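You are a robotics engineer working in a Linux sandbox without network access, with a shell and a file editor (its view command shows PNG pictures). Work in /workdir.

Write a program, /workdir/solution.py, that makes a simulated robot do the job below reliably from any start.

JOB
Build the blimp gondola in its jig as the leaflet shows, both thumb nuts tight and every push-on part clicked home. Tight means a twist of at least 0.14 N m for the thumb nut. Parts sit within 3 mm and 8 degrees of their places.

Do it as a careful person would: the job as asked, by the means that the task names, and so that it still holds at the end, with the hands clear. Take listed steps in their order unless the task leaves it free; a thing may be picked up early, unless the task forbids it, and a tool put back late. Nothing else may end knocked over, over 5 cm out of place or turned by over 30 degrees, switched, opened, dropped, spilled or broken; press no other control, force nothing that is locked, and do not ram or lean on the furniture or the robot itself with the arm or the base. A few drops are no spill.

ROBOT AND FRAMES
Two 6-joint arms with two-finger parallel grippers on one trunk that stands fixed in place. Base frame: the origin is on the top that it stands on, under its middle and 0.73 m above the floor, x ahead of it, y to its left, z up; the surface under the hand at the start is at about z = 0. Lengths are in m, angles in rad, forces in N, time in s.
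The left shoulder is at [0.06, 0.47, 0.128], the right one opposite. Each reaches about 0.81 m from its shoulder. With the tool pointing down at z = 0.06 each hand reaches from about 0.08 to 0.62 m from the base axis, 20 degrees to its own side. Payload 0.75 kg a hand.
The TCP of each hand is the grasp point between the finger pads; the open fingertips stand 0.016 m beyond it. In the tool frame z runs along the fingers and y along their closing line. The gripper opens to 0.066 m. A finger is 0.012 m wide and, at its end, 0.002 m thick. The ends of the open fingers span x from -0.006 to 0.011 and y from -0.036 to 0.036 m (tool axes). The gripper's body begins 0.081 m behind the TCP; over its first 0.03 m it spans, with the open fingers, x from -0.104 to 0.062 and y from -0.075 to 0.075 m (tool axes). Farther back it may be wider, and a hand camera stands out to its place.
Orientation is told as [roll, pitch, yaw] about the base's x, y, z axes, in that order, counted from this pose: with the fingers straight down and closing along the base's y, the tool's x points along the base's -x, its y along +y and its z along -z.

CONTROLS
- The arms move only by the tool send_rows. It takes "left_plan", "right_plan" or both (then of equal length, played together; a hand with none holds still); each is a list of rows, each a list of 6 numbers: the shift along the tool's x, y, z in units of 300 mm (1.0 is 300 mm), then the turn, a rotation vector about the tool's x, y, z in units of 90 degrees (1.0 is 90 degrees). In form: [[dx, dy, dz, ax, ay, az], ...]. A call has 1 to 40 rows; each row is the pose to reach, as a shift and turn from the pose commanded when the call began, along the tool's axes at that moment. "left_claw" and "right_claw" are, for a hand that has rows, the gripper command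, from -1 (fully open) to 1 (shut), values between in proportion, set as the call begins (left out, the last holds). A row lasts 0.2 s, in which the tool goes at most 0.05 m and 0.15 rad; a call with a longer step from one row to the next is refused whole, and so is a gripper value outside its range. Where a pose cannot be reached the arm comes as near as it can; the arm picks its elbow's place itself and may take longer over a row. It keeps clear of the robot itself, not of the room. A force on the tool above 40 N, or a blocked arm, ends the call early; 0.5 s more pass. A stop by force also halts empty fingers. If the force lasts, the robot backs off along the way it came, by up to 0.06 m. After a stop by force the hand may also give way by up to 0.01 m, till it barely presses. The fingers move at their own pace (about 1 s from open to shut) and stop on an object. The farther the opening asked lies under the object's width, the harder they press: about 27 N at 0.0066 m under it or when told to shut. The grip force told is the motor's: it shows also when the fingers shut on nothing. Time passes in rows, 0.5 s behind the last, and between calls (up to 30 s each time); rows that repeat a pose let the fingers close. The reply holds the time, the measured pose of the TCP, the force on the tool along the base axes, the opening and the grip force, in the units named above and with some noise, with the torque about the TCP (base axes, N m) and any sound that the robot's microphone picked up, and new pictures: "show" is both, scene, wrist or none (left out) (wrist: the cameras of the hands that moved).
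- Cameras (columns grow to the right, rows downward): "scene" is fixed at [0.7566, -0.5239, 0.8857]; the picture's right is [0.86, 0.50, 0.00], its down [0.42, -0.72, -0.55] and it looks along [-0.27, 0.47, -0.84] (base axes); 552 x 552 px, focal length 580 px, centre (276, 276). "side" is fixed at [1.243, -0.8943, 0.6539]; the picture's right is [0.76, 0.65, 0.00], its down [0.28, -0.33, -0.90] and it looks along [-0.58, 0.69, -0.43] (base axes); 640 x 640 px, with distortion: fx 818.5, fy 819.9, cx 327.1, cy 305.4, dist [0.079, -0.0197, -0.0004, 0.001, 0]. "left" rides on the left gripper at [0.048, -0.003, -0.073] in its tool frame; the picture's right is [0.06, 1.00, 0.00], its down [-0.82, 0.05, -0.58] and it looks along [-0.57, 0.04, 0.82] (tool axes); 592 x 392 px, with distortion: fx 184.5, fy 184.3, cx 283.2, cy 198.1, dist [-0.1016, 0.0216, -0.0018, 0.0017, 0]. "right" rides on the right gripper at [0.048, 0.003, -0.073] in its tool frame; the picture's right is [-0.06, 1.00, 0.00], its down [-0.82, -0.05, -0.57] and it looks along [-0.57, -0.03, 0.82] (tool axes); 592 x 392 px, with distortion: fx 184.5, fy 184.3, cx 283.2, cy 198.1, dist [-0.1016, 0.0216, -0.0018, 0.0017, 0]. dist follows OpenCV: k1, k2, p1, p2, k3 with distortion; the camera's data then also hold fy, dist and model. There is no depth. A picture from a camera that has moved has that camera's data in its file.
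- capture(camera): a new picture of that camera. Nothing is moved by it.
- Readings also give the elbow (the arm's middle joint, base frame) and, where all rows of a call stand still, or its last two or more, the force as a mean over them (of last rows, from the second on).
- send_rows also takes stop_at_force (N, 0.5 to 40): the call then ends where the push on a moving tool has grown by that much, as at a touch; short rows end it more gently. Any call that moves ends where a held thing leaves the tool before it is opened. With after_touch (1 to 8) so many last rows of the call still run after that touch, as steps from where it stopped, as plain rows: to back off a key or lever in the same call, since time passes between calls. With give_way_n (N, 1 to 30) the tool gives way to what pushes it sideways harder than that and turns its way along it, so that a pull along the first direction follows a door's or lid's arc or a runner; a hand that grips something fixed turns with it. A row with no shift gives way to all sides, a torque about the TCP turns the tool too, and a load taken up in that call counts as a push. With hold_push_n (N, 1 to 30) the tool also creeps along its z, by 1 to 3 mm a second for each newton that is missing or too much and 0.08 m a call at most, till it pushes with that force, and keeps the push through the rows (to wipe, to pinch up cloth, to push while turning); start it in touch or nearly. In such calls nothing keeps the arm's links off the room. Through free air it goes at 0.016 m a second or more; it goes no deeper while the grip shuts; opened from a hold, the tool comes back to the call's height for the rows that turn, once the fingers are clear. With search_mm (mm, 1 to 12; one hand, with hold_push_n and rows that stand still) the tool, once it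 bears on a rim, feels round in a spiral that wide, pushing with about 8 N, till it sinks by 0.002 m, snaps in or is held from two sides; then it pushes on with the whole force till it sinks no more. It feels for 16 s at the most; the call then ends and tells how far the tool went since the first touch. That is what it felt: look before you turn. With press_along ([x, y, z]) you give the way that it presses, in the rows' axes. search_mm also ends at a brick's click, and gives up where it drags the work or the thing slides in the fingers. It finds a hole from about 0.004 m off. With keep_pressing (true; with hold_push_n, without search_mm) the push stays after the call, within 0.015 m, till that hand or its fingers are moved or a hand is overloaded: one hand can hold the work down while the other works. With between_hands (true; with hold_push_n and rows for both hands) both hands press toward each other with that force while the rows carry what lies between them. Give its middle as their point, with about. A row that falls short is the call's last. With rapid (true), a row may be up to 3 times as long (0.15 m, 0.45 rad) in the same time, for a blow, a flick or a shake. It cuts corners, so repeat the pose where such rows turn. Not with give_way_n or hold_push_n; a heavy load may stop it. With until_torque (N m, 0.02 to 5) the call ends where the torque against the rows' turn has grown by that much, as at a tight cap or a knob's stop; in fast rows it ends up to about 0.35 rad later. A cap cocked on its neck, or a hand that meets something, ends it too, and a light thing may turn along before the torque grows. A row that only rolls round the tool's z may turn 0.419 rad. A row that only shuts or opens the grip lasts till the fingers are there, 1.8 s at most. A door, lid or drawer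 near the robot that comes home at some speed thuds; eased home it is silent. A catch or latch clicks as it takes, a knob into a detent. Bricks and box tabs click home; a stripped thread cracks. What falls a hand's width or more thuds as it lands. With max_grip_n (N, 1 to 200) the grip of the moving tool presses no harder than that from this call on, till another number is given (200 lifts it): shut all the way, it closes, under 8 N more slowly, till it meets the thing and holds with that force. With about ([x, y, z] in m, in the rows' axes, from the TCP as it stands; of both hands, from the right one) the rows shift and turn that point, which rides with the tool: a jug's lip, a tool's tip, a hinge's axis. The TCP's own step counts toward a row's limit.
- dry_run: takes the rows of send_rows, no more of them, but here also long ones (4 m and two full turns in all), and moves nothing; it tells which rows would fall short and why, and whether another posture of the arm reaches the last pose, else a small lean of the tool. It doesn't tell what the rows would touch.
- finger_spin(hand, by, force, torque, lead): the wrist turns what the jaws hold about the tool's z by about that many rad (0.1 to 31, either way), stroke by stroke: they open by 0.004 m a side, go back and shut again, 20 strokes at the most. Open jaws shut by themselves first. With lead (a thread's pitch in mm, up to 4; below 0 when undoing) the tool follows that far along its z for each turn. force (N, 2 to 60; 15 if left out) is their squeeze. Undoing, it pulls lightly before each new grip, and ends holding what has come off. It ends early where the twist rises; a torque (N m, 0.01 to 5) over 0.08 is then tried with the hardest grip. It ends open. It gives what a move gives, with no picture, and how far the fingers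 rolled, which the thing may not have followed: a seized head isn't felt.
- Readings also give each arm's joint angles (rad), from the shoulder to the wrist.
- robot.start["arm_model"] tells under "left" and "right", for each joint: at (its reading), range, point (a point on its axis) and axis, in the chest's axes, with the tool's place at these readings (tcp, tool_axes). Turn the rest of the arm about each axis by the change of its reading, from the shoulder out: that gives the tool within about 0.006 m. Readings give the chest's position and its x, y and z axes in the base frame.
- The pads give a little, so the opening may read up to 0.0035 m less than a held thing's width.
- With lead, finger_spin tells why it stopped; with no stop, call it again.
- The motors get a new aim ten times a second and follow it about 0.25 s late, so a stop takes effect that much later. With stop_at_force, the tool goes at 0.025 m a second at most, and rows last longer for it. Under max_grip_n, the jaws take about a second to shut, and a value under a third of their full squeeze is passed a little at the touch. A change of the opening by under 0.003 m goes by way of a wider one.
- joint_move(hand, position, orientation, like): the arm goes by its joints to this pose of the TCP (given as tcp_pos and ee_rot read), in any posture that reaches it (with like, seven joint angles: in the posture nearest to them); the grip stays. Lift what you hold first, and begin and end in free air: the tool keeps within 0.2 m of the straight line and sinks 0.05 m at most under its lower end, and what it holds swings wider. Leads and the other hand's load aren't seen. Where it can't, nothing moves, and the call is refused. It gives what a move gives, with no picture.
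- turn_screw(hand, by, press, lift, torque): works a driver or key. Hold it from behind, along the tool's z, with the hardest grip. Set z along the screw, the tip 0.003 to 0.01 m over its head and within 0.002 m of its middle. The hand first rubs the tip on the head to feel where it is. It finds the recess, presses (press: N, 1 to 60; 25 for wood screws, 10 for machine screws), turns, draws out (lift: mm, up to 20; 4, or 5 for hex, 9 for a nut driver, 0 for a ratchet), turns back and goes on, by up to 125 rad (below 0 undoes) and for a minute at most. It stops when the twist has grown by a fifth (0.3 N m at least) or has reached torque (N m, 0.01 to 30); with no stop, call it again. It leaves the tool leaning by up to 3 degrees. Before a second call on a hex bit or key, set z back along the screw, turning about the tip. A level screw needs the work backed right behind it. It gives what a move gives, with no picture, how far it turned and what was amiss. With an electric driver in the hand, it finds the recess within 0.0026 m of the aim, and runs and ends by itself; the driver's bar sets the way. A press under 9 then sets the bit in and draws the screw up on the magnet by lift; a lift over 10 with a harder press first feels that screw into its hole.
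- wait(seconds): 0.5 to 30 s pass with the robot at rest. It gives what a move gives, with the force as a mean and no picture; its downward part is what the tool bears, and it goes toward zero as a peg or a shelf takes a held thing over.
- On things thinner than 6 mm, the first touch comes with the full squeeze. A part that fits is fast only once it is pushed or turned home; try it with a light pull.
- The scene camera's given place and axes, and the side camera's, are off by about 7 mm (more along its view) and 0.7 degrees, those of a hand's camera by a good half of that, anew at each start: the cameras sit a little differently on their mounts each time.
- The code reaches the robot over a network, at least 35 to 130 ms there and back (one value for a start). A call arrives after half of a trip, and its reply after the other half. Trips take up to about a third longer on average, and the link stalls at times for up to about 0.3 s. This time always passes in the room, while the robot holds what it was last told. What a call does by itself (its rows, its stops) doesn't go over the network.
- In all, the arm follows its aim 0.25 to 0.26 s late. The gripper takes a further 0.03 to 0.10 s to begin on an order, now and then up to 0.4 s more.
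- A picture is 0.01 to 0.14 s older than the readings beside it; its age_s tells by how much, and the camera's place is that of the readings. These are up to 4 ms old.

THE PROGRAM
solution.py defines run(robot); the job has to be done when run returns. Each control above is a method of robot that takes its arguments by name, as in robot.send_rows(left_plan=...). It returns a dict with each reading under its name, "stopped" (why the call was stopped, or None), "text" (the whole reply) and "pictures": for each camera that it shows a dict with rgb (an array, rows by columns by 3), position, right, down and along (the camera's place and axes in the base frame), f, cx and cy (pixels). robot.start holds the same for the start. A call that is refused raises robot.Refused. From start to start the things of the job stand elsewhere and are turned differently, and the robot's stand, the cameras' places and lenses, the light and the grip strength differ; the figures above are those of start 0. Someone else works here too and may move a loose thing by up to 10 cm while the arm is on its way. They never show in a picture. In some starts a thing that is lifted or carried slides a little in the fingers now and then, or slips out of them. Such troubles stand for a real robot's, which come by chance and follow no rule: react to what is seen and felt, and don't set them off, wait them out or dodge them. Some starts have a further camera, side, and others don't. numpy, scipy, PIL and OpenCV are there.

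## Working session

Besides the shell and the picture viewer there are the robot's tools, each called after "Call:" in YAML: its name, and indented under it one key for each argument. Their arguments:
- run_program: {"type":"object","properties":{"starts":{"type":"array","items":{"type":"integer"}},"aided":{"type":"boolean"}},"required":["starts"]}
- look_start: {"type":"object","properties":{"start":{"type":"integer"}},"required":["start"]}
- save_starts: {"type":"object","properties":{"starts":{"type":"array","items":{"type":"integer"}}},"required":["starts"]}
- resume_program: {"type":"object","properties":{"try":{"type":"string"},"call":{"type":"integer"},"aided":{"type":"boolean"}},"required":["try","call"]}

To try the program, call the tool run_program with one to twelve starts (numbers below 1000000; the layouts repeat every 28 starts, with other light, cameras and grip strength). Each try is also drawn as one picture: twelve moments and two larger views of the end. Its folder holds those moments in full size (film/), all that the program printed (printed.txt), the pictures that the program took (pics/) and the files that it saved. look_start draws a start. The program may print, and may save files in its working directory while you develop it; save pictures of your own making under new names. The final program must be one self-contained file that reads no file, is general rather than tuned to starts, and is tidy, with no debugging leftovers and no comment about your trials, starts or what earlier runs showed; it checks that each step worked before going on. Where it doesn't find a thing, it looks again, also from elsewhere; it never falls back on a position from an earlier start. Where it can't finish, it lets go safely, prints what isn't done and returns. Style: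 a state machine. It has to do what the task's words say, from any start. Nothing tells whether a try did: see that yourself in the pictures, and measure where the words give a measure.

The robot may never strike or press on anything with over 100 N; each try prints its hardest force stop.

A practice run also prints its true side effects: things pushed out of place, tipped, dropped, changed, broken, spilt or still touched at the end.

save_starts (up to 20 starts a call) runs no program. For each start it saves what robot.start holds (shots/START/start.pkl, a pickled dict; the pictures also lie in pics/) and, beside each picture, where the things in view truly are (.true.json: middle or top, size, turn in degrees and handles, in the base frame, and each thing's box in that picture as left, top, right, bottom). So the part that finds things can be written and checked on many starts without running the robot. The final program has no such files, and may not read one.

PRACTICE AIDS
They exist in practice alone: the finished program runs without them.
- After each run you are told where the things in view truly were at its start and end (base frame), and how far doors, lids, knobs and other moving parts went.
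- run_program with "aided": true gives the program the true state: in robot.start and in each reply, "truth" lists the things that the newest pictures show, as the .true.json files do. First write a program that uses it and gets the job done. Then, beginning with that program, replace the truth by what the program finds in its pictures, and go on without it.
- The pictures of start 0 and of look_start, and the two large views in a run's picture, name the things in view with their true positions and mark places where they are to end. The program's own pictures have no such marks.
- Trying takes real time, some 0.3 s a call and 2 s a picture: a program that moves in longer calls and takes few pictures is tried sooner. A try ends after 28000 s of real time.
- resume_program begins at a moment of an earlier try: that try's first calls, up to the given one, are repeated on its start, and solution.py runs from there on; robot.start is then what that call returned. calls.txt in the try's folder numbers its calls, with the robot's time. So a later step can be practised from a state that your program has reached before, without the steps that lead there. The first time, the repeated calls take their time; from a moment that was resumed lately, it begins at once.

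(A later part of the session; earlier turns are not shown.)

```bash
cd /workdir; cp solution.py dev/v/solution_043.py; cp -r src dev/v/src_043; ls runs/043_start79 runs/043_start79/film; ls runs/043_start79/pics | wc -l; cat src/m_job.py
```

```text
runs/043_start79:
calls.txt
film
film.png
pics
printed.txt
solution.py

runs/043_start79/film:
00_0s.png
01_28s.png
02_64s.png
03_115s.png
04_154s.png
05_197s.png
06_259s.png
07_324s.png
08_403s.png
09_497s.png
10_628s.png
11_740s.png
246
LOOKOUTS = [(0.44, 0.22, 0.18, -0.9, 0.0), (0.50, 0.16, 0.14, -0.1, 0.3), (0.44, 0.12, 0.15, -1.7, 0.0),
            (0.38, 0.34, 0.15, -1.3, -0.25), (0.36, 0.40, 0.16, 0.0, -0.15), (0.54, 0.38, 0.14, 0.6, 0.15)]

# A part's place on its base and the depth to which it goes in or on, in mm.
Step = collections.namedtuple("Step", "name kind base place depth finish")
STEPS = [
    Step("hull", "hull", "jig", (0, 0, 8), 10, "lay"),
    Step("battery", "battery", "hull", (-24, 0, 20), 10, "lay"),
    Step("port slug", "slug", "hull", (66, 13, 16), 14, "lay"),
    Step("starboard slug", "slug", "hull", (66, -13, 16), 14, "lay"),
    Step("rear spacer", "spacer", "hull", (-66, 0, 30), 27, "lay"),
    Step("front spacer", "spacer", "hull", (18, 0, 30), 27, "lay"),
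    Step("boom", "boom", "hull", (40, 0, 22), 8, "push"),
    Step("board", "board", "hull", (-24, 0, 46), 11, "lay"),
    Step("rear nut", "nut", "hull", (-66, 0, 48), 9, "screw"),
    Step("front nut", "nut", "hull", (18, 0, 48), 9, "screw"),
    Step("fin", "fin", "hull", (-99.4, 0, 24), 12, "push"),
    Step("camera", "camera", "hull", (94, 0, 18), 8, "push"),
    Step("gyro", "gyro", "board", (-14, 0, 2), 8, "push"),
    Step("radio", "radio", "board", (14, 0, 2), 8, "push"),
    Step("green pod", "green pod", "boom", (0, -100, 12), 10, "push"),
    Step("red pod", "red pod", "boom", (0, 100, 12), 10, "push"),
    Step("starboard duct", "duct", "green pod", (0, 0, 14), 17, "lay"),
    Step("port duct", "duct", "red pod", (0, 0, 14), 17, "lay"),
    Step("black propeller", "black propeller", "green pod", (0, 0, 31.5), 9.5, "push"),
    Step("orange propeller", "orange propeller", "red pod", (0, 0, 31.5), 9.5, "push"),
]
# The pushes in N before and after feeling for the hole once more.
PUSHES = {"lay": ([8], [8]), "push": ([7, 11, 15], [15, 19, 23, 27])}
ASIDES = np.array([(0, 0), (0, 0), (0.8, 0), (-0.4, 0.7), (-0.4, -0.7)])
TIGHT, NEAR_SEAT = 0.14, 0.002
MOST_SETBACKS = 10
IN_HAND = np.diag([0.012, 0.025, 0.012, 0.001, 0.0003, 0.001]) ** 2
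SLID = np.diag([0.02, 0.08, 0.02, 0.003, 0.0003, 0.003]) ** 2
IN_JIG = np.diag([0.001, 0.001, 0.005, 0.0005, 0.0005, 0.0001]) ** 2
JOGGED = np.diag([0.02, 0.02, 0.015, 0.002, 0.002, 0.002]) ** 2


class Job:
    """The state machine: each state is a method that returns the next one."""

    def __init__(self, robot):
        self.robot, self.world = robot, World(robot.start)
        self.arms = {hand: Arm(robot, self.world, hand) for hand in HANDS}
        self.mat, self.clutter = np.zeros(MAP_SIZE, bool), np.zeros(MAP_SIZE, np.int16)
        self.steps, self.fitted, self.accessible, self.shunned, self.clues = list(STEPS), {}, set(), [], []
        self.thing = self.move = self.arm = None
        self.fallen = set()
        self.attempts = self.setbacks = 0

    # What is known of the table

    def kit(self):
        parted = any(thing.kind == "stand" for thing in self.world.things)
        return ["jig"] + [step.kind for step in STEPS if step.kind != "fin"] + (["stand", "fin"] if parted else ["fin in stand"])

    def loose(self, kind):
        return [thing for thing in self.world.things if thing.kind == kind and thing not in self.fitted.values()]

    def gondola(self):
        return [thing for name, thing in self.fitted.items() if name != "jig"]

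    def goal(self, index=0):
        """The place of the part for one of the steps ahead."""
        places = {name: thing.pose for name, thing in self.fitted.items()}
        for step in self.steps[:index + 1]:
            places[step.name] = places[step.base] @ frame(None, np.array(step.place) * MM)
        return places[self.steps[index].name]

    def space(self, without=None, ahead=0):
        """The table without one thing, as it will be so many steps ahead."""
        used_up = {step.kind for step in self.steps[:ahead]} - {step.kind for step in self.steps[ahead:]}
        gone = [without] + [thing for kind in used_up for thing in self.loose(kind)]
        bodies = [(thing.shape, thing.pose) for thing in self.world.things if thing.hand is None and thing not in gone]
        bodies += [(SHAPES[step.kind], self.goal(index)) for index, step in enumerate(self.steps[:ahead])]
        return Space(bodies, self.world.leaflet, self.clutter, max([0] + [self.world.where(thing)[1, 3] for thing in self.world.things]))

    def register(self):
        """Books newly found things."""
        for thing in list(self.world.things):
            if thing.kind == "fin in stand":
                thing.become("stand")
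                self.world.put_on(Thing("fin"), raised(thing.pose, 0.018), flat_doubt(0.001, 0.02), thing)
            if thing.kind == "jig":
                self.fitted["jig"] = thing

    def suspects(self, things):
        """These parts and the gondola, each with how far it may have moved unnoticed."""
        def doubt(thing):
            roll = np.r_[thing.pose[:3, 2], 0, 0, 0] * 0.35 * ("propeller" in thing.kind)
            astray = flat_doubt(0.004, 0.15 * (period(thing.kind) > 0)) + JOGGED * (thing.pose[2, 3] > 0.004)
            return SLID + np.outer(roll, roll) if thing.hand else astray

        return [([thing], doubt(thing)) for thing in things] + [(self.gondola(), JOGGED)]

    def look(self, reply, steady=False):
        """Takes in the working hand's picture and tells how well it shows the part.

        A picture is a little older than its readings, so one in which nothing fits is taken again with the arm at rest.
        """
        world, thing, hand = self.world, self.thing, self.arm.hand
        before, suspects, readings = world.belief(), self.suspects([thing]), []
        for glare in (False, True):
            fits = world.observe(hand, View(reply["pictures"][hand], glare), suspects)
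            readings.append((fit_of([thing], fits).score, world.belief()))
            world.believe(before)
            if not (steady or glare) and world.overall_fit.score < 0.15 and world.overall_fit.count > 150:
                trace("retake", np.array(world.overall_fit))
                return self.look(self.arm.steady_picture(), True)
            if readings[0][0] > 0.3 or not any(PALETTE.index(solid.colour) in GLOSSY for solid in thing.shape.solids):
                break
        score, belief = max(readings, key=lambda reading: reading[0])
        world.believe(belief)
        return score

    def shoot(self, space, hand, joints, suspects=()):
        """Takes a picture with a hand's camera from these joint angles."""
        self.take_turn(hand)
        reply = self.arm.travel(space, joints, FULL_OPENING, show="wrist")
        self.world.observe(hand, View(reply["pictures"][hand]), suspects)
        return Shot(hand, reply["pictures"][hand], reply)

    def inspect(self, things):
        """Takes a second look, from further back, at the place for this step and at some parts."""
        space, goal = self.space(), self.goal()[:2, 3]
        for spot in [thing.pose[:2, 3] for thing in things if np.linalg.norm(thing.pose[:2, 3] - goal) > 0.03] + [goal]:
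            for hand, joints in [plan_lookout(self.world, space, spot, turn) for turn in RANDOM.normal([-0.6, 0.6], 0.2)]:
                if joints is not None:
                    self.shoot(space, hand, joints, self.suspects(things))

    def shoot_scene(self):
        self.take_turn(None)
        return Shot("scene", self.robot.capture(camera="scene")["pictures"]["scene"], self.world.reading)

    def feel_free(self):
        """After a touch, the part may sit otherwise in the fingers and the gondola otherwise in the jig."""
        self.world.loosen([self.thing], IN_HAND)
        self.world.loosen(self.gondola(), IN_JIG)

    def take_turn(self, hand):
        """Parks every arm but this one."""
        for arm in self.arms.values():
            if arm.hand != hand and np.abs(arm.joints() - PARKED).max() > 0.1:
                self.arm = arm
                arm.travel(self.space(), PARKED)
        self.arm = self.arms.get(hand, self.arm)

    def target(self):
        """Where the held part is to go, turned as the plan has it."""
        if not self.move.final:
            return self.move.target
        goal, spacing = self.goal(), period(self.thing.kind)
        yaw = yaw_of(inverse(goal) @ self.move.target)
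        return goal @ flat(0, 0, np.round(yaw / spacing) * spacing if spacing else yaw)

    def over_target(self, height, aside=(0, 0)):
        """The tool's pose when the part is so many mm above and beside its target."""
        return shifted(self.target(), np.r_[aside, height] * MM) @ inverse(self.thing.pose)

    def offset(self):
        """How far the part is from its target, in mm along the base axes."""
        return (self.world.where(self.thing) - self.target())[:3, 3] / MM

    # The states

    def survey(self):
        """Looks the whole table over, which also shows the errors of arms and cameras."""
        world, view = self.world, View(self.robot.start["pictures"]["scene"])
        world.leaflet = find_leaflet(view, view.told)[1]
        shots = [self.shoot_scene()]
        view = View(shots[0].picture)
        for _, kind, pose in discover(view, view.told, missing(world, self.kit()), world.bodies("scene")):
            world.spot(Thing(kind), pose, "scene", view)
        world.observe("scene", view)
        space = self.space()
        for (hand, side), (x, y, z, heading, lean) in itertools.product(zip(HANDS, (1, -1)), LOOKOUTS):
            goal = solve(hand, aimed((x, side * y, z), side * heading, lean))
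            if space.room_for(world.link_balls(hand, goal[None]), forward(hand, goal)[None], *hand_points(FULL_OPENING))[0] == ROOMY:
                shots.append(self.shoot(space, hand, goal))
        world.leaflet = find_leaflet(view, world.camera("scene", view))[1]
        take_stock(world, shots, self.kit(), list(world.things))
        self.mat, self.clutter = chart(world, shots)
        self.register()
        trace("missing", missing(world, self.kit()))
        return self.search if missing(world, self.kit()) else self.choose

    def search(self):
        """Looks for what is missing: where it was last, where something lies unexplained, then anywhere."""
        world, space = self.world, self.space()
        unexplained = RANDOM.permutation(np.argwhere(self.clutter[110:1230, 220:760]))[:2, ::-1] * MM + MAP_ORIGIN + [0.22, 0.11]
        anywhere = RANDOM.permutation(list(itertools.product((0.36, 0.62), (-0.32, -0.05, 0.2, 0.45)))) + RANDOM.normal(0, 0.02, (8, 2))
        for count, spot in enumerate([*self.clues, *unexplained, *anywhere]):
            lookouts = [plan_lookout(world, space, spot, turn) for turn in RANDOM.normal([-0.8, 0, 0.8], 0.15)]
            shots = [self.shoot(space, hand, joints) for hand, joints in lookouts if joints is not None]
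            known = len(world.things)
            take_stock(world, shots + ([self.shoot_scene()] if count == 1 else []), self.kit(), least=0.5, fallen=self.fallen | {"slug"})
            for thing in world.things[known:]:
                cv2.circle(self.clutter, map_cells(thing.pose[:3, 3]).tolist(), round(thing.shape.radius / MM) + 15, 0, -1)
            self.register()
            trace("searched", spot, len(shots), missing(world, self.kit()))
            if not missing(world, self.kit()):
                break
        else:
            self.setbacks += 3
        self.clues = []
        return self.choose

    def choose(self):
        """Plans the next move: the part for the next step, unless another must first be got out of the way."""
        if not self.steps or self.setbacks > MOST_SETBACKS:
            return self.finish
        step = self.steps[0]
        if "jig" not in self.fitted:
            raise Setback("the jig wasn't found")
        if step.name in self.fitted:
            return self.screw
        plans, parts = self.plans_to_stand_up() or self.plans_to_make_way(), self.loose(step.kind)
        started = [thing for thing in parts if np.linalg.norm((thing.pose - self.goal())[:3, 3]) < 0.02]
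        for thing in [] if plans else started or parts:
            space = self.space(thing)
            plans.append((*plan_move(self.world, space, space, thing, [self.goal()], self.mat, self.shunned), thing))
        cost, move, thing = min(plans, key=lambda plan: plan[0], default=(np.inf, None, None))
        if np.isinf(cost):
            self.clutter //= 2
            self.thing = self.move = None
            self.inspect(parts)
            raise Setback(f"no {step.kind} was found within reach")
        trace("=== plan", step.name, thing.kind, round(cost, 1), move.hand, move.grasp.hold[:4], round(np.degrees(move.grasp.lean)), move.source[:2, 3] * 1e3, move.target[:2, 3] * 1e3, move.final)
        self.thing, self.move, self.attempts, thing.pose = thing, move, 0, move.source
        return self.approach

    def plans_to_stand_up(self):
        """Plans that set a toppled part upright."""
        spaces = {thing: self.space(thing) for thing in self.world.things if thing.kind in TOPPLED}
        self.fallen |= {upright(thing.kind)[0] for thing in spaces}
        return [(*plan_move(self.world, space, space, thing, righted_places(space, thing, self.mat), self.mat, self.shunned), thing)
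                for thing, space in spaces.items()]

    def plans_to_make_way(self):
        """Plans that move a part from where the growing gondola would cut it off from its place."""
        plans = []
        for kind, index in {step.kind: index for index, step in enumerate(self.steps)}.items():
            for thing in self.loose(kind) if index and kind != "fin" else ():
                if thing not in self.accessible:
                    task, later = (thing, [self.goal(index)], self.mat, self.shunned), self.space(thing, index)
                    waiting = plan_move(self.world, later, later, *task)[0]
                    cost, move = plan_move(self.world, self.space(thing), later, *task) if waiting > 7 else (np.inf, None)
                    if cost + 2.4 < waiting:
                        plans.append((cost, move, thing))
                    elif np.isfinite(waiting):
                        self.accessible.add(thing)
        return plans

    def approach(self):
        """Brings the open hand over the part and makes sure that it is there."""
        thing, grasp = self.thing, self.move.grasp
        self.take_turn(self.move.hand)
        self.world.loosen([thing], flat_doubt(0.001, 0.15 if "propeller" in thing.kind else 0.02 * (period(thing.kind) > 0)))
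        hover = self.world.joints_for(self.arm.hand, raised(thing.pose @ grasp.tool, HOVER))
        seen = self.look(self.arm.travel(self.space(), hover, grasp.opening, show="wrist"))
        if seen > 0.1:
            close = np.clip(thing.shape.high[2] - grasp.hold.z * MM + 0.003, 0.008, 0.025)
            seen = self.look(self.arm.glide(raised(thing.pose @ grasp.tool, close), show="wrist"))
        if seen <= 0.1:
            raise Setback(f"the {thing.kind} isn't where it was")
        return self.grip

    def grip(self):
        """Takes hold of the part and lifts it."""
        arm, thing, grasp = self.arm, self.thing, self.move.grasp
        tool = thing.pose @ grasp.tool
        arm.glide(raised(tool, 0.003))
        for _ in range(3):
            if arm.miss(tool)[1] > 0.008:
                raise Setback(f"the fingers didn't come down beside the {thing.kind}")
            arm.glide(tool)
            trace("grip miss", np.array(arm.miss(tool)) * 1e3)
            if max(arm.miss(tool)) < 0.0013:
                break
        slip = twist_between(np.eye(4), inverse(tool) @ arm.tool()) * [0, 1, 0, 1, 0, 1]
        arm.set_fingers(0.0)
        if not arm.holds(grasp.width):
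            raise Setback(f"the fingers closed to {arm.width():.4f} m on the {thing.kind}")
        kind, lie = upright(thing.kind)
        thing.become(kind)
        self.move = self.move._replace(source=self.move.source @ lie, target=self.move.target @ lie)
        self.world.put(thing, inverse(grasp.tool @ nudged(np.eye(4), slip)) @ lie, IN_HAND, arm.hand)
        before = thing.pose  # dev
        self.look(arm.glide(raised(arm.tool(), HOVER), show="wrist"))
        trace("in hand change", twist_between(before, thing.pose) * [57, 57, 57, 1e3, 1e3, 1e3])
        return self.carry

    def carry(self):
        """Brings the part over its target."""
        depth = self.steps[0].depth if self.move.final else 0
        hover = self.world.joints_for(self.arm.hand, self.over_target(depth + 22))
        reply = self.arm.travel(self.space(), hover, show="wrist")
        if not self.arm.holds(self.move.grasp.width):
            raise Setback(f"the {self.thing.kind} has left the fingers")
        self.world.loosen([self.thing], IN_HAND / 4)
        self.look(reply)
        trace("hover", self.offset())
        return self.insert if self.move.final else self.set_down

    def set_down(self):
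        """Puts the part down for a new grasp."""
        arm, thing = self.arm, self.thing
        arm.glide(self.over_target(4))
        arm.glide(self.over_target(-2), free=False)
        arm.relax()
        trace("on mat", self.offset())
        held = self.world.where(thing)
        arm.open_from(self.move.grasp.width, self.move.grasp.opening)
        if thing.kind in self.fallen:
            return self.look_anew
        self.world.put(thing, flat(*held[:2, 3], yaw_of(held), self.target()[2, 3]), flat_doubt(0.002, 0.03 * (period(thing.kind) > 0)))
        self.look(arm.glide(raised(arm.tool(), HOVER + 0.005), show="wrist"))
        return self.choose

    def look_anew(self):
        """Leaves a part that has had a fall, to find out afresh which way up it lies now."""
        self.clues = [apply(self.world.where(self.thing), self.thing.shape.centre)[:2]] * 2
        self.world.forget(self.thing)
        self.thing, self.move, self.setbacks = None, None, self.setbacks + 1
        self.arm.glide(raised(self.arm.tool(), HOVER + 0.005))
        return self.search

    def insert(self):
        """Lines the part up over its place and gets it started there."""
        arm, step = self.arm, self.steps[0]
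        if self.attempts == len(ASIDES):
            raise Setback(f"the {step.name} didn't go in")
        aside, self.attempts, arm.heard = ASIDES[self.attempts], self.attempts + 1, ""
        self.look(arm.glide(self.over_target(step.depth + 6), show="wrist"))
        trace("near", self.offset())
        for _ in range(3):
            arm.glide(self.over_target(step.depth + 2.5, aside))
            trace("nearer", self.offset())
            if np.linalg.norm(self.offset()[:2] - aside) < 0.8:
                break
        arm.glide(self.over_target(step.depth - 4.5, aside), step=0.003, free=False)
        trace("entering", self.offset())
        for coax in (arm.press, arm.search):
            if self.offset()[2] > step.depth - 2.5:
                coax(6)
                trace(coax.__name__, self.offset())
                if not arm.anchored:
                    self.feel_free()
                    self.look(arm.relax(show="wrist"))
                    trace("seen", self.offset())
        if self.offset()[2] > step.depth - 2.5:
            return self.insert
        return self.release if step.finish == "screw" else self.seat

    def seat(self):
        """Pushes the part home, and no harder than it takes."""
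        arm, step = self.arm, self.steps[0]

        def home():
            return "snap" in arm.heard if step.finish == "push" else self.offset()[2] < 1.5

        def push(forces):
            for force in forces:
                if not home() and self.offset()[2] > -3 and np.hypot(*self.offset()[:2]) < 4:
                    arm.press(force)
                    trace("pressed", force, self.offset())

        arm.glide(self.over_target(-1), step=0.004, free=False)
        trace("down", self.offset())
        if step.finish == "lay":
            arm.press(5)
        push(PUSHES[step.finish][0])
        on_rim = not home() and self.offset()[2] > max(2.5, step.depth - 7) and not arm.search(6)
        trace("on rim", on_rim, self.offset())
        push(() if on_rim else PUSHES[step.finish][1])
        self.feel_free()
        self.look(arm.relax(show="wrist"))
        trace("seen", self.offset())
        return self.release if home() or step.finish == "lay" and self.offset()[2] < 2.5 else self.insert

    def release(self):
        """Lets go of the part in the gondola and makes sure that it stays there."""
        arm, step, thing, grasp = self.arm, self.steps[0], self.thing, self.move.grasp
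        height = self.offset()[2] * (step.finish == "screw")

        def astray():
            return step.finish != "push" and np.linalg.norm(self.offset() - height * UP) > 2.8

        arm.relax()
        arm.open_from(grasp.width, grasp.release)
        doubt = np.diag([0.004, 0.004, 0.01 * (period(thing.kind) > 0), 0.0005, 0.0005, 0.0007]) ** 2
        pose = self.target() if period(thing.kind) else self.goal()
        self.world.put_on(thing, raised(pose, height * MM), doubt, self.fitted[step.base])
        self.look(arm.glide(raised(arm.tool(), HOVER + 0.005), show="wrist"))
        trace("released", self.offset())
        if astray():
            self.inspect([thing])
            trace("inspected", self.offset())
        if astray():
            raise Setback(f"the {step.name} didn't stay in its place")
        self.fitted[step.name] = thing
        return self.screw if step.finish == "screw" else self.next_step

    def screw(self):
        """Runs the nut down stroke by stroke, turning the hand about the stud, till several grips have felt it tight."""
        nut = self.thing
        cost, hand, grasp, yaws = plan_strokes(self.world, self.space(nut), self.goal())
        trace("=== strokes", round(cost, 1), hand, grasp.hold.z, round(np.degrees(grasp.lean)), np.degrees(yaws[[0, -1]]))
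        if np.isinf(cost):
            raise Setback("no hand can turn the nut")
        self.take_turn(hand)
        arm, twists, turns, heights, tight = self.arm, collections.defaultdict(list), [0.0], [], 0

        def height():
            return (nut.pose - self.goal())[2, 3]

        def stroke(lower=0.0):
            return [raised(self.goal(), height() - lower) @ flat(0, 0, yaw) @ grasp.tool for yaw in yaws]

        def turn_to(end):
            """One piece of a stroke: the twist beyond the arm's own friction, and how far the hand was dragged aside."""
            before = arm.tool() - stroke()[end - 2]
            reply = arm.sweep(stroke(0.001)[end - 1:end + 1])
            lever = (arm.tool() - self.goal())[:3, 3]
            twists[end].append((reply[hand + "_torque"] + np.cross(lever, reply[hand + "_wrist_force"]))[2])
            self.truth = [(t["yaw"], t["centre"][2]) for t in reply.get("truth", []) if "nut" in t["name"]]  # dev
            return twists[end][-1] - np.median(twists[end][:5]), np.linalg.norm((arm.tool() - stroke()[end] - before)[:2, 3])

        arm.travel(self.space(), self.world.joints_for(hand, raised(stroke()[0], 0.025)), grasp.opening)
        while tight < 3:
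            if turns[-1] > 12:
                raise Setback("the nut doesn't get tight")
            self.world.loosen([nut], np.diag([0, 0, 0, 0, 0, 0.0007]) ** 2)
            if len(turns) % 2:
                self.world.loosen(self.gondola(), IN_JIG)
                self.look(arm.glide(stroke()[0], show="wrist"))
            heights.append(height())
            if height() < NEAR_SEAT and np.interp(turns[-1] - 2, turns, heights, left=1.0) - height() < 0.0005:
                trace("nut has stopped sinking")
                break
            for _ in range(3):
                if max(arm.miss(stroke()[0])) > 0.004:
                    trace("stroke miss", np.array(arm.miss(stroke()[0])) * 1e3)
                    arm.glide(stroke()[0])
            arm.set_fingers(0.0)
            if not arm.holds(grasp.width):
                raise Setback(f"the fingers closed to {arm.width():.4f} m on the nut")
            felt = []  # dev
            for end in range(2, len(yaws), 2):
                twist, dragged = turn_to(end)
                felt.append(f"{twist:.2f}/{dragged * 1e3:.1f}")  # dev
                if height() < NEAR_SEAT and (twist >= TIGHT or dragged > 0.0025):
                    tight += twist >= TIGHT
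                    break
            turns.append(turns[-1] + (yaws[0] - yaws[end]) / (2 * np.pi))
            trace("stroke", len(heights), "height", round(height() * 1e3, 2), "turns", round(turns[-1], 2), *felt, "tight", tight, self.truth)
            arm.set_fingers(grasp.opening)
            arm.sweep(stroke()[end::-1], rapid=True)
        self.look(arm.glide(raised(arm.tool(), HOVER), show="wrist"))
        trace("screwed", height() * 1e3)
        return self.next_step

    def next_step(self):
        self.steps.pop(0)
        self.shunned, self.setbacks, self.thing, self.move = [], 0, None, None
        return self.choose

    def recover(self):
        """Gets the hand clear. A part that it still holds goes back to where it lay; one that has gone is looked for."""
        arm, thing, move, world = self.arm, self.thing, self.move, self.world
        self.shunned += [move] if move else []
        if thing is not None and thing.hand and arm.holds(move.grasp.width):
            arm.glide(raised(arm.tool(), 0.03))
            self.move = move._replace(target=move.source, final=False)
            return self.carry
        lost = thing is not None and thing.hand is not None
        if lost:
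            self.clues = [arm.tool()[:2, 3], move.source[:2, 3]]
            self.fallen |= {thing.kind} & {kind for kind, _ in TOPPLED.values()}
            world.forget(thing)
        if arm.tool()[2, 3] < 0.14:
            arm.set_fingers(move.grasp.opening if move else FULL_OPENING)
            reply = arm.glide(raised(arm.tool(), 0.03), show="wrist")
            if thing in world.things and self.look(reply) < 0.2:
                self.clues = [thing.pose[:2, 3]] * 2
                for gone in [thing] + self.loose("stand") * (thing.kind == "fin"):
                    world.forget(gone)
        if thing not in world.things:
            self.fitted = {name: other for name, other in self.fitted.items() if other is not thing}
            self.thing = self.move = None
        if not self.mat.any():
            return self.survey
        return self.search if missing(world, self.kit()) else self.choose

    def let_go(self):
        """Opens the hand as low as it gets, when nothing else has helped."""
        with contextlib.suppress(Setback):
            if self.arm.load():
                self.arm.glide(raised(self.arm.tool(), -self.world.where(self.thing)[2, 3]), free=False, stop_at_force=12)
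        self.arm.set_fingers(FULL_OPENING)
        self.arm.glide(raised(self.arm.tool(), HOVER))
        return self.finish

    def finish(self):
        self.take_turn(None)

    def advance(self, state):
        """Runs one state and returns the next."""
        try:
            return state()
        except (Setback, self.robot.Refused, ValueError, cv2.error) as setback:
            trace("WHY", "" if isinstance(setback, Setback) else __import__("traceback").format_exc())
            print(f"Setback: {setback}.")
            trace("SETBACK", setback)
            self.setbacks += 1
            if state in (self.let_go, self.finish):
                return None
            return self.recover if self.setbacks <= MOST_SETBACKS + 2 else self.let_go


def run(robot):
    job = Job(robot)
    state = job.survey
    while state is not None:
        state = job.advance(state)
    print("Not done: " + ", ".join(step.name for step in job.steps) if job.steps else "The gondola is built.")
```

View /workdir/runs/043_start79/film.png

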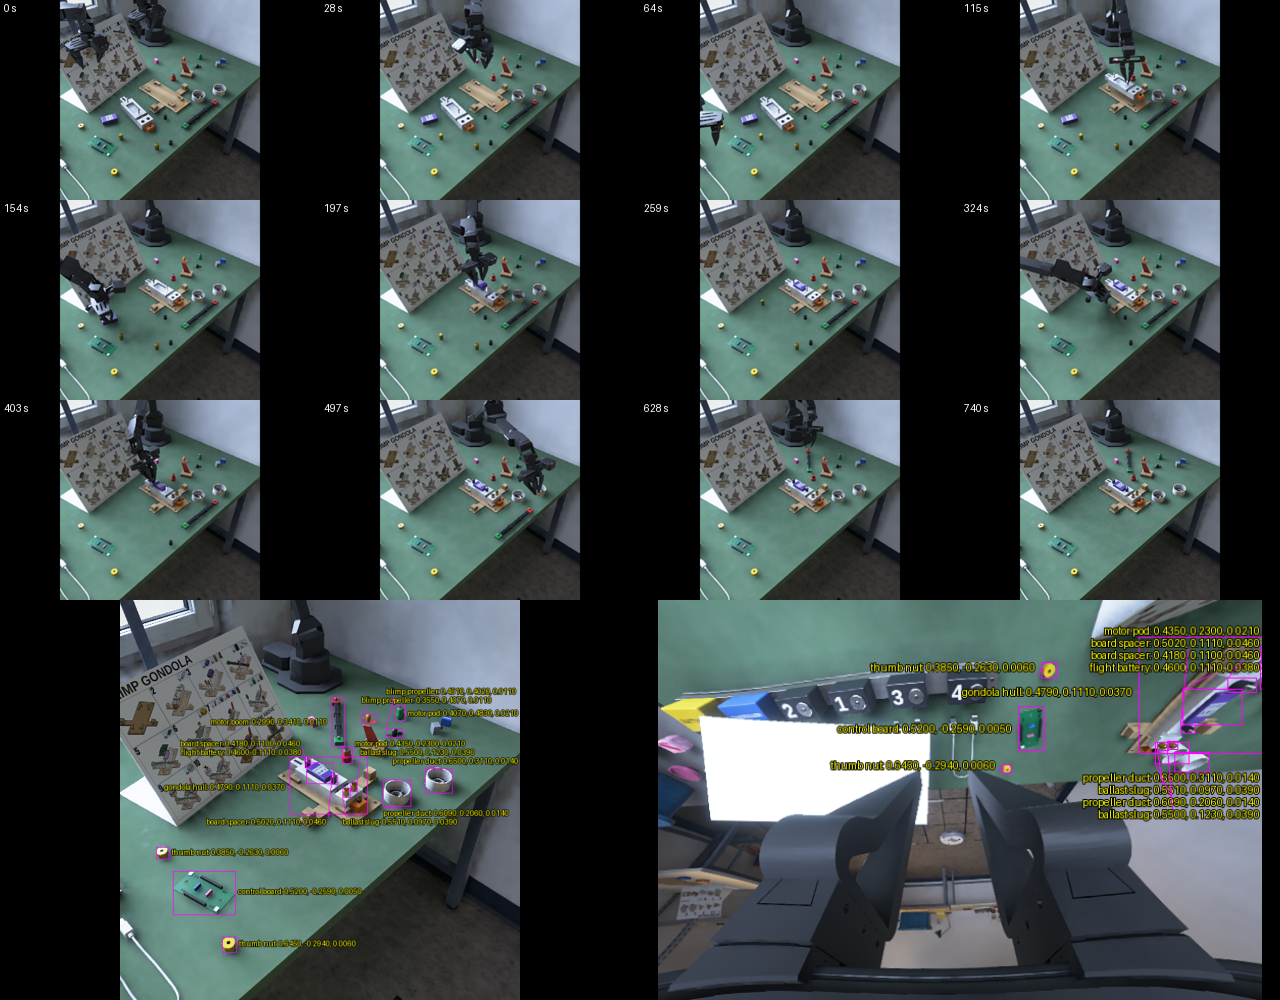

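```bash
cd /workdir; sed -n '175,260p' runs/043_start79/calls.txt | cut -c1-260; ls runs/043_start79/pics | tail -50 | tr '\n' ' '
```

```text
175 484.6 s send_rows
176 486.7 s send_rows
177 497.3 s send_rows
178 499.8 s send_rows
179 501.4 s send_rows
180 505.8 s send_rows
181 509.6 s send_rows
182 512.8 s send_rows
183 518.9 s send_rows
184 522.2 s send_rows
185 525.5 s send_rows
186 530.3 s send_rows
187 530.4 s capture
188 547.4 s send_rows
189 549.2 s send_rows
190 550.4 s send_rows
191 551.4 s send_rows
192 553.4 s send_rows
193 555.5 s send_rows
194 561.9 s send_rows
195 563.5 s send_rows
196 564.6 s send_rows
197 566.0 s send_rows
198 568.1 s send_rows
199 570.3 s send_rows
200 577.2 s send_rows
201 579.3 s send_rows
202 581.4 s send_rows
203 583.2 s send_rows
204 584.9 s send_rows
205 591.3 s send_rows
206 594.2 s send_rows
207 596.4 s send_rows
208 598.5 s send_rows
209 600.4 s send_rows
210 602.0 s send_rows
211 608.5 s send_rows
212 611.3 s send_rows
213 613.2 s send_rows
214 615.3 s send_rows
215 617.1 s send_rows
216 618.7 s send_rows
217 625.2 s send_rows
218 627.8 s send_rows
219 629.9 s send_rows
220 632.0 s send_rows
221 633.8 s send_rows
222 635.5 s send_rows
223 639.9 s send_rows
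224 642.1 s send_rows
225 644.1 s send_rows
226 646.0 s send_rows
227 647.6 s send_rows
228 653.9 s send_rows
229 656.8 s send_rows
230 658.8 s send_rows
231 660.8 s send_rows
232 662.6 s send_rows
233 664.3 s send_rows
234 669.3 s send_rows
235 671.8 s send_rows
236 674.5 s send_rows
237 676.4 s send_rows
238 678.0 s send_rows
239 683.2 s send_rows
240 685.4 s send_rows
241 687.4 s send_rows
242 689.2 s send_rows
243 690.8 s send_rows
244 697.9 s send_rows
245 700.7 s send_rows
246 703.2 s send_rows
247 705.4 s send_rows
248 707.2 s send_rows
249 708.9 s send_rows
250 725.5 s send_rows
251 728.5 s send_rows
252 730.7 s send_rows
253 732.8 s send_rows
254 734.6 s send_rows
255 736.3 s send_rows
256 740.0 s send_rows
250_left.json 250_left.png 252_left.json 252_left.png 253_left.json 253_left.png 256_left.json 256_left.png 258_left.json 258_left.png 260_left.json 260_left.png 263_left.json 263_left.png 264_left.json 264_left.png 265_left.json 265_left.png 268_left.json 268_left.png 270_left.json 270_left.png 271_left.json 271_left.png 275_left.json 275_left.png 276_left.json 276_left.png 277_left.json 277_left.png 280_left.json 280_left.png 281_left.json 281_left.png 282_left.json 282_left.png 285_left.json 285_left.png 288_left.json 288_left.png 289_left.json 289_left.png 292_left.json 292_left.png 294_left.json 294_left.png 295_left.json 295_left.png 299_left.json 299_left.png 
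```

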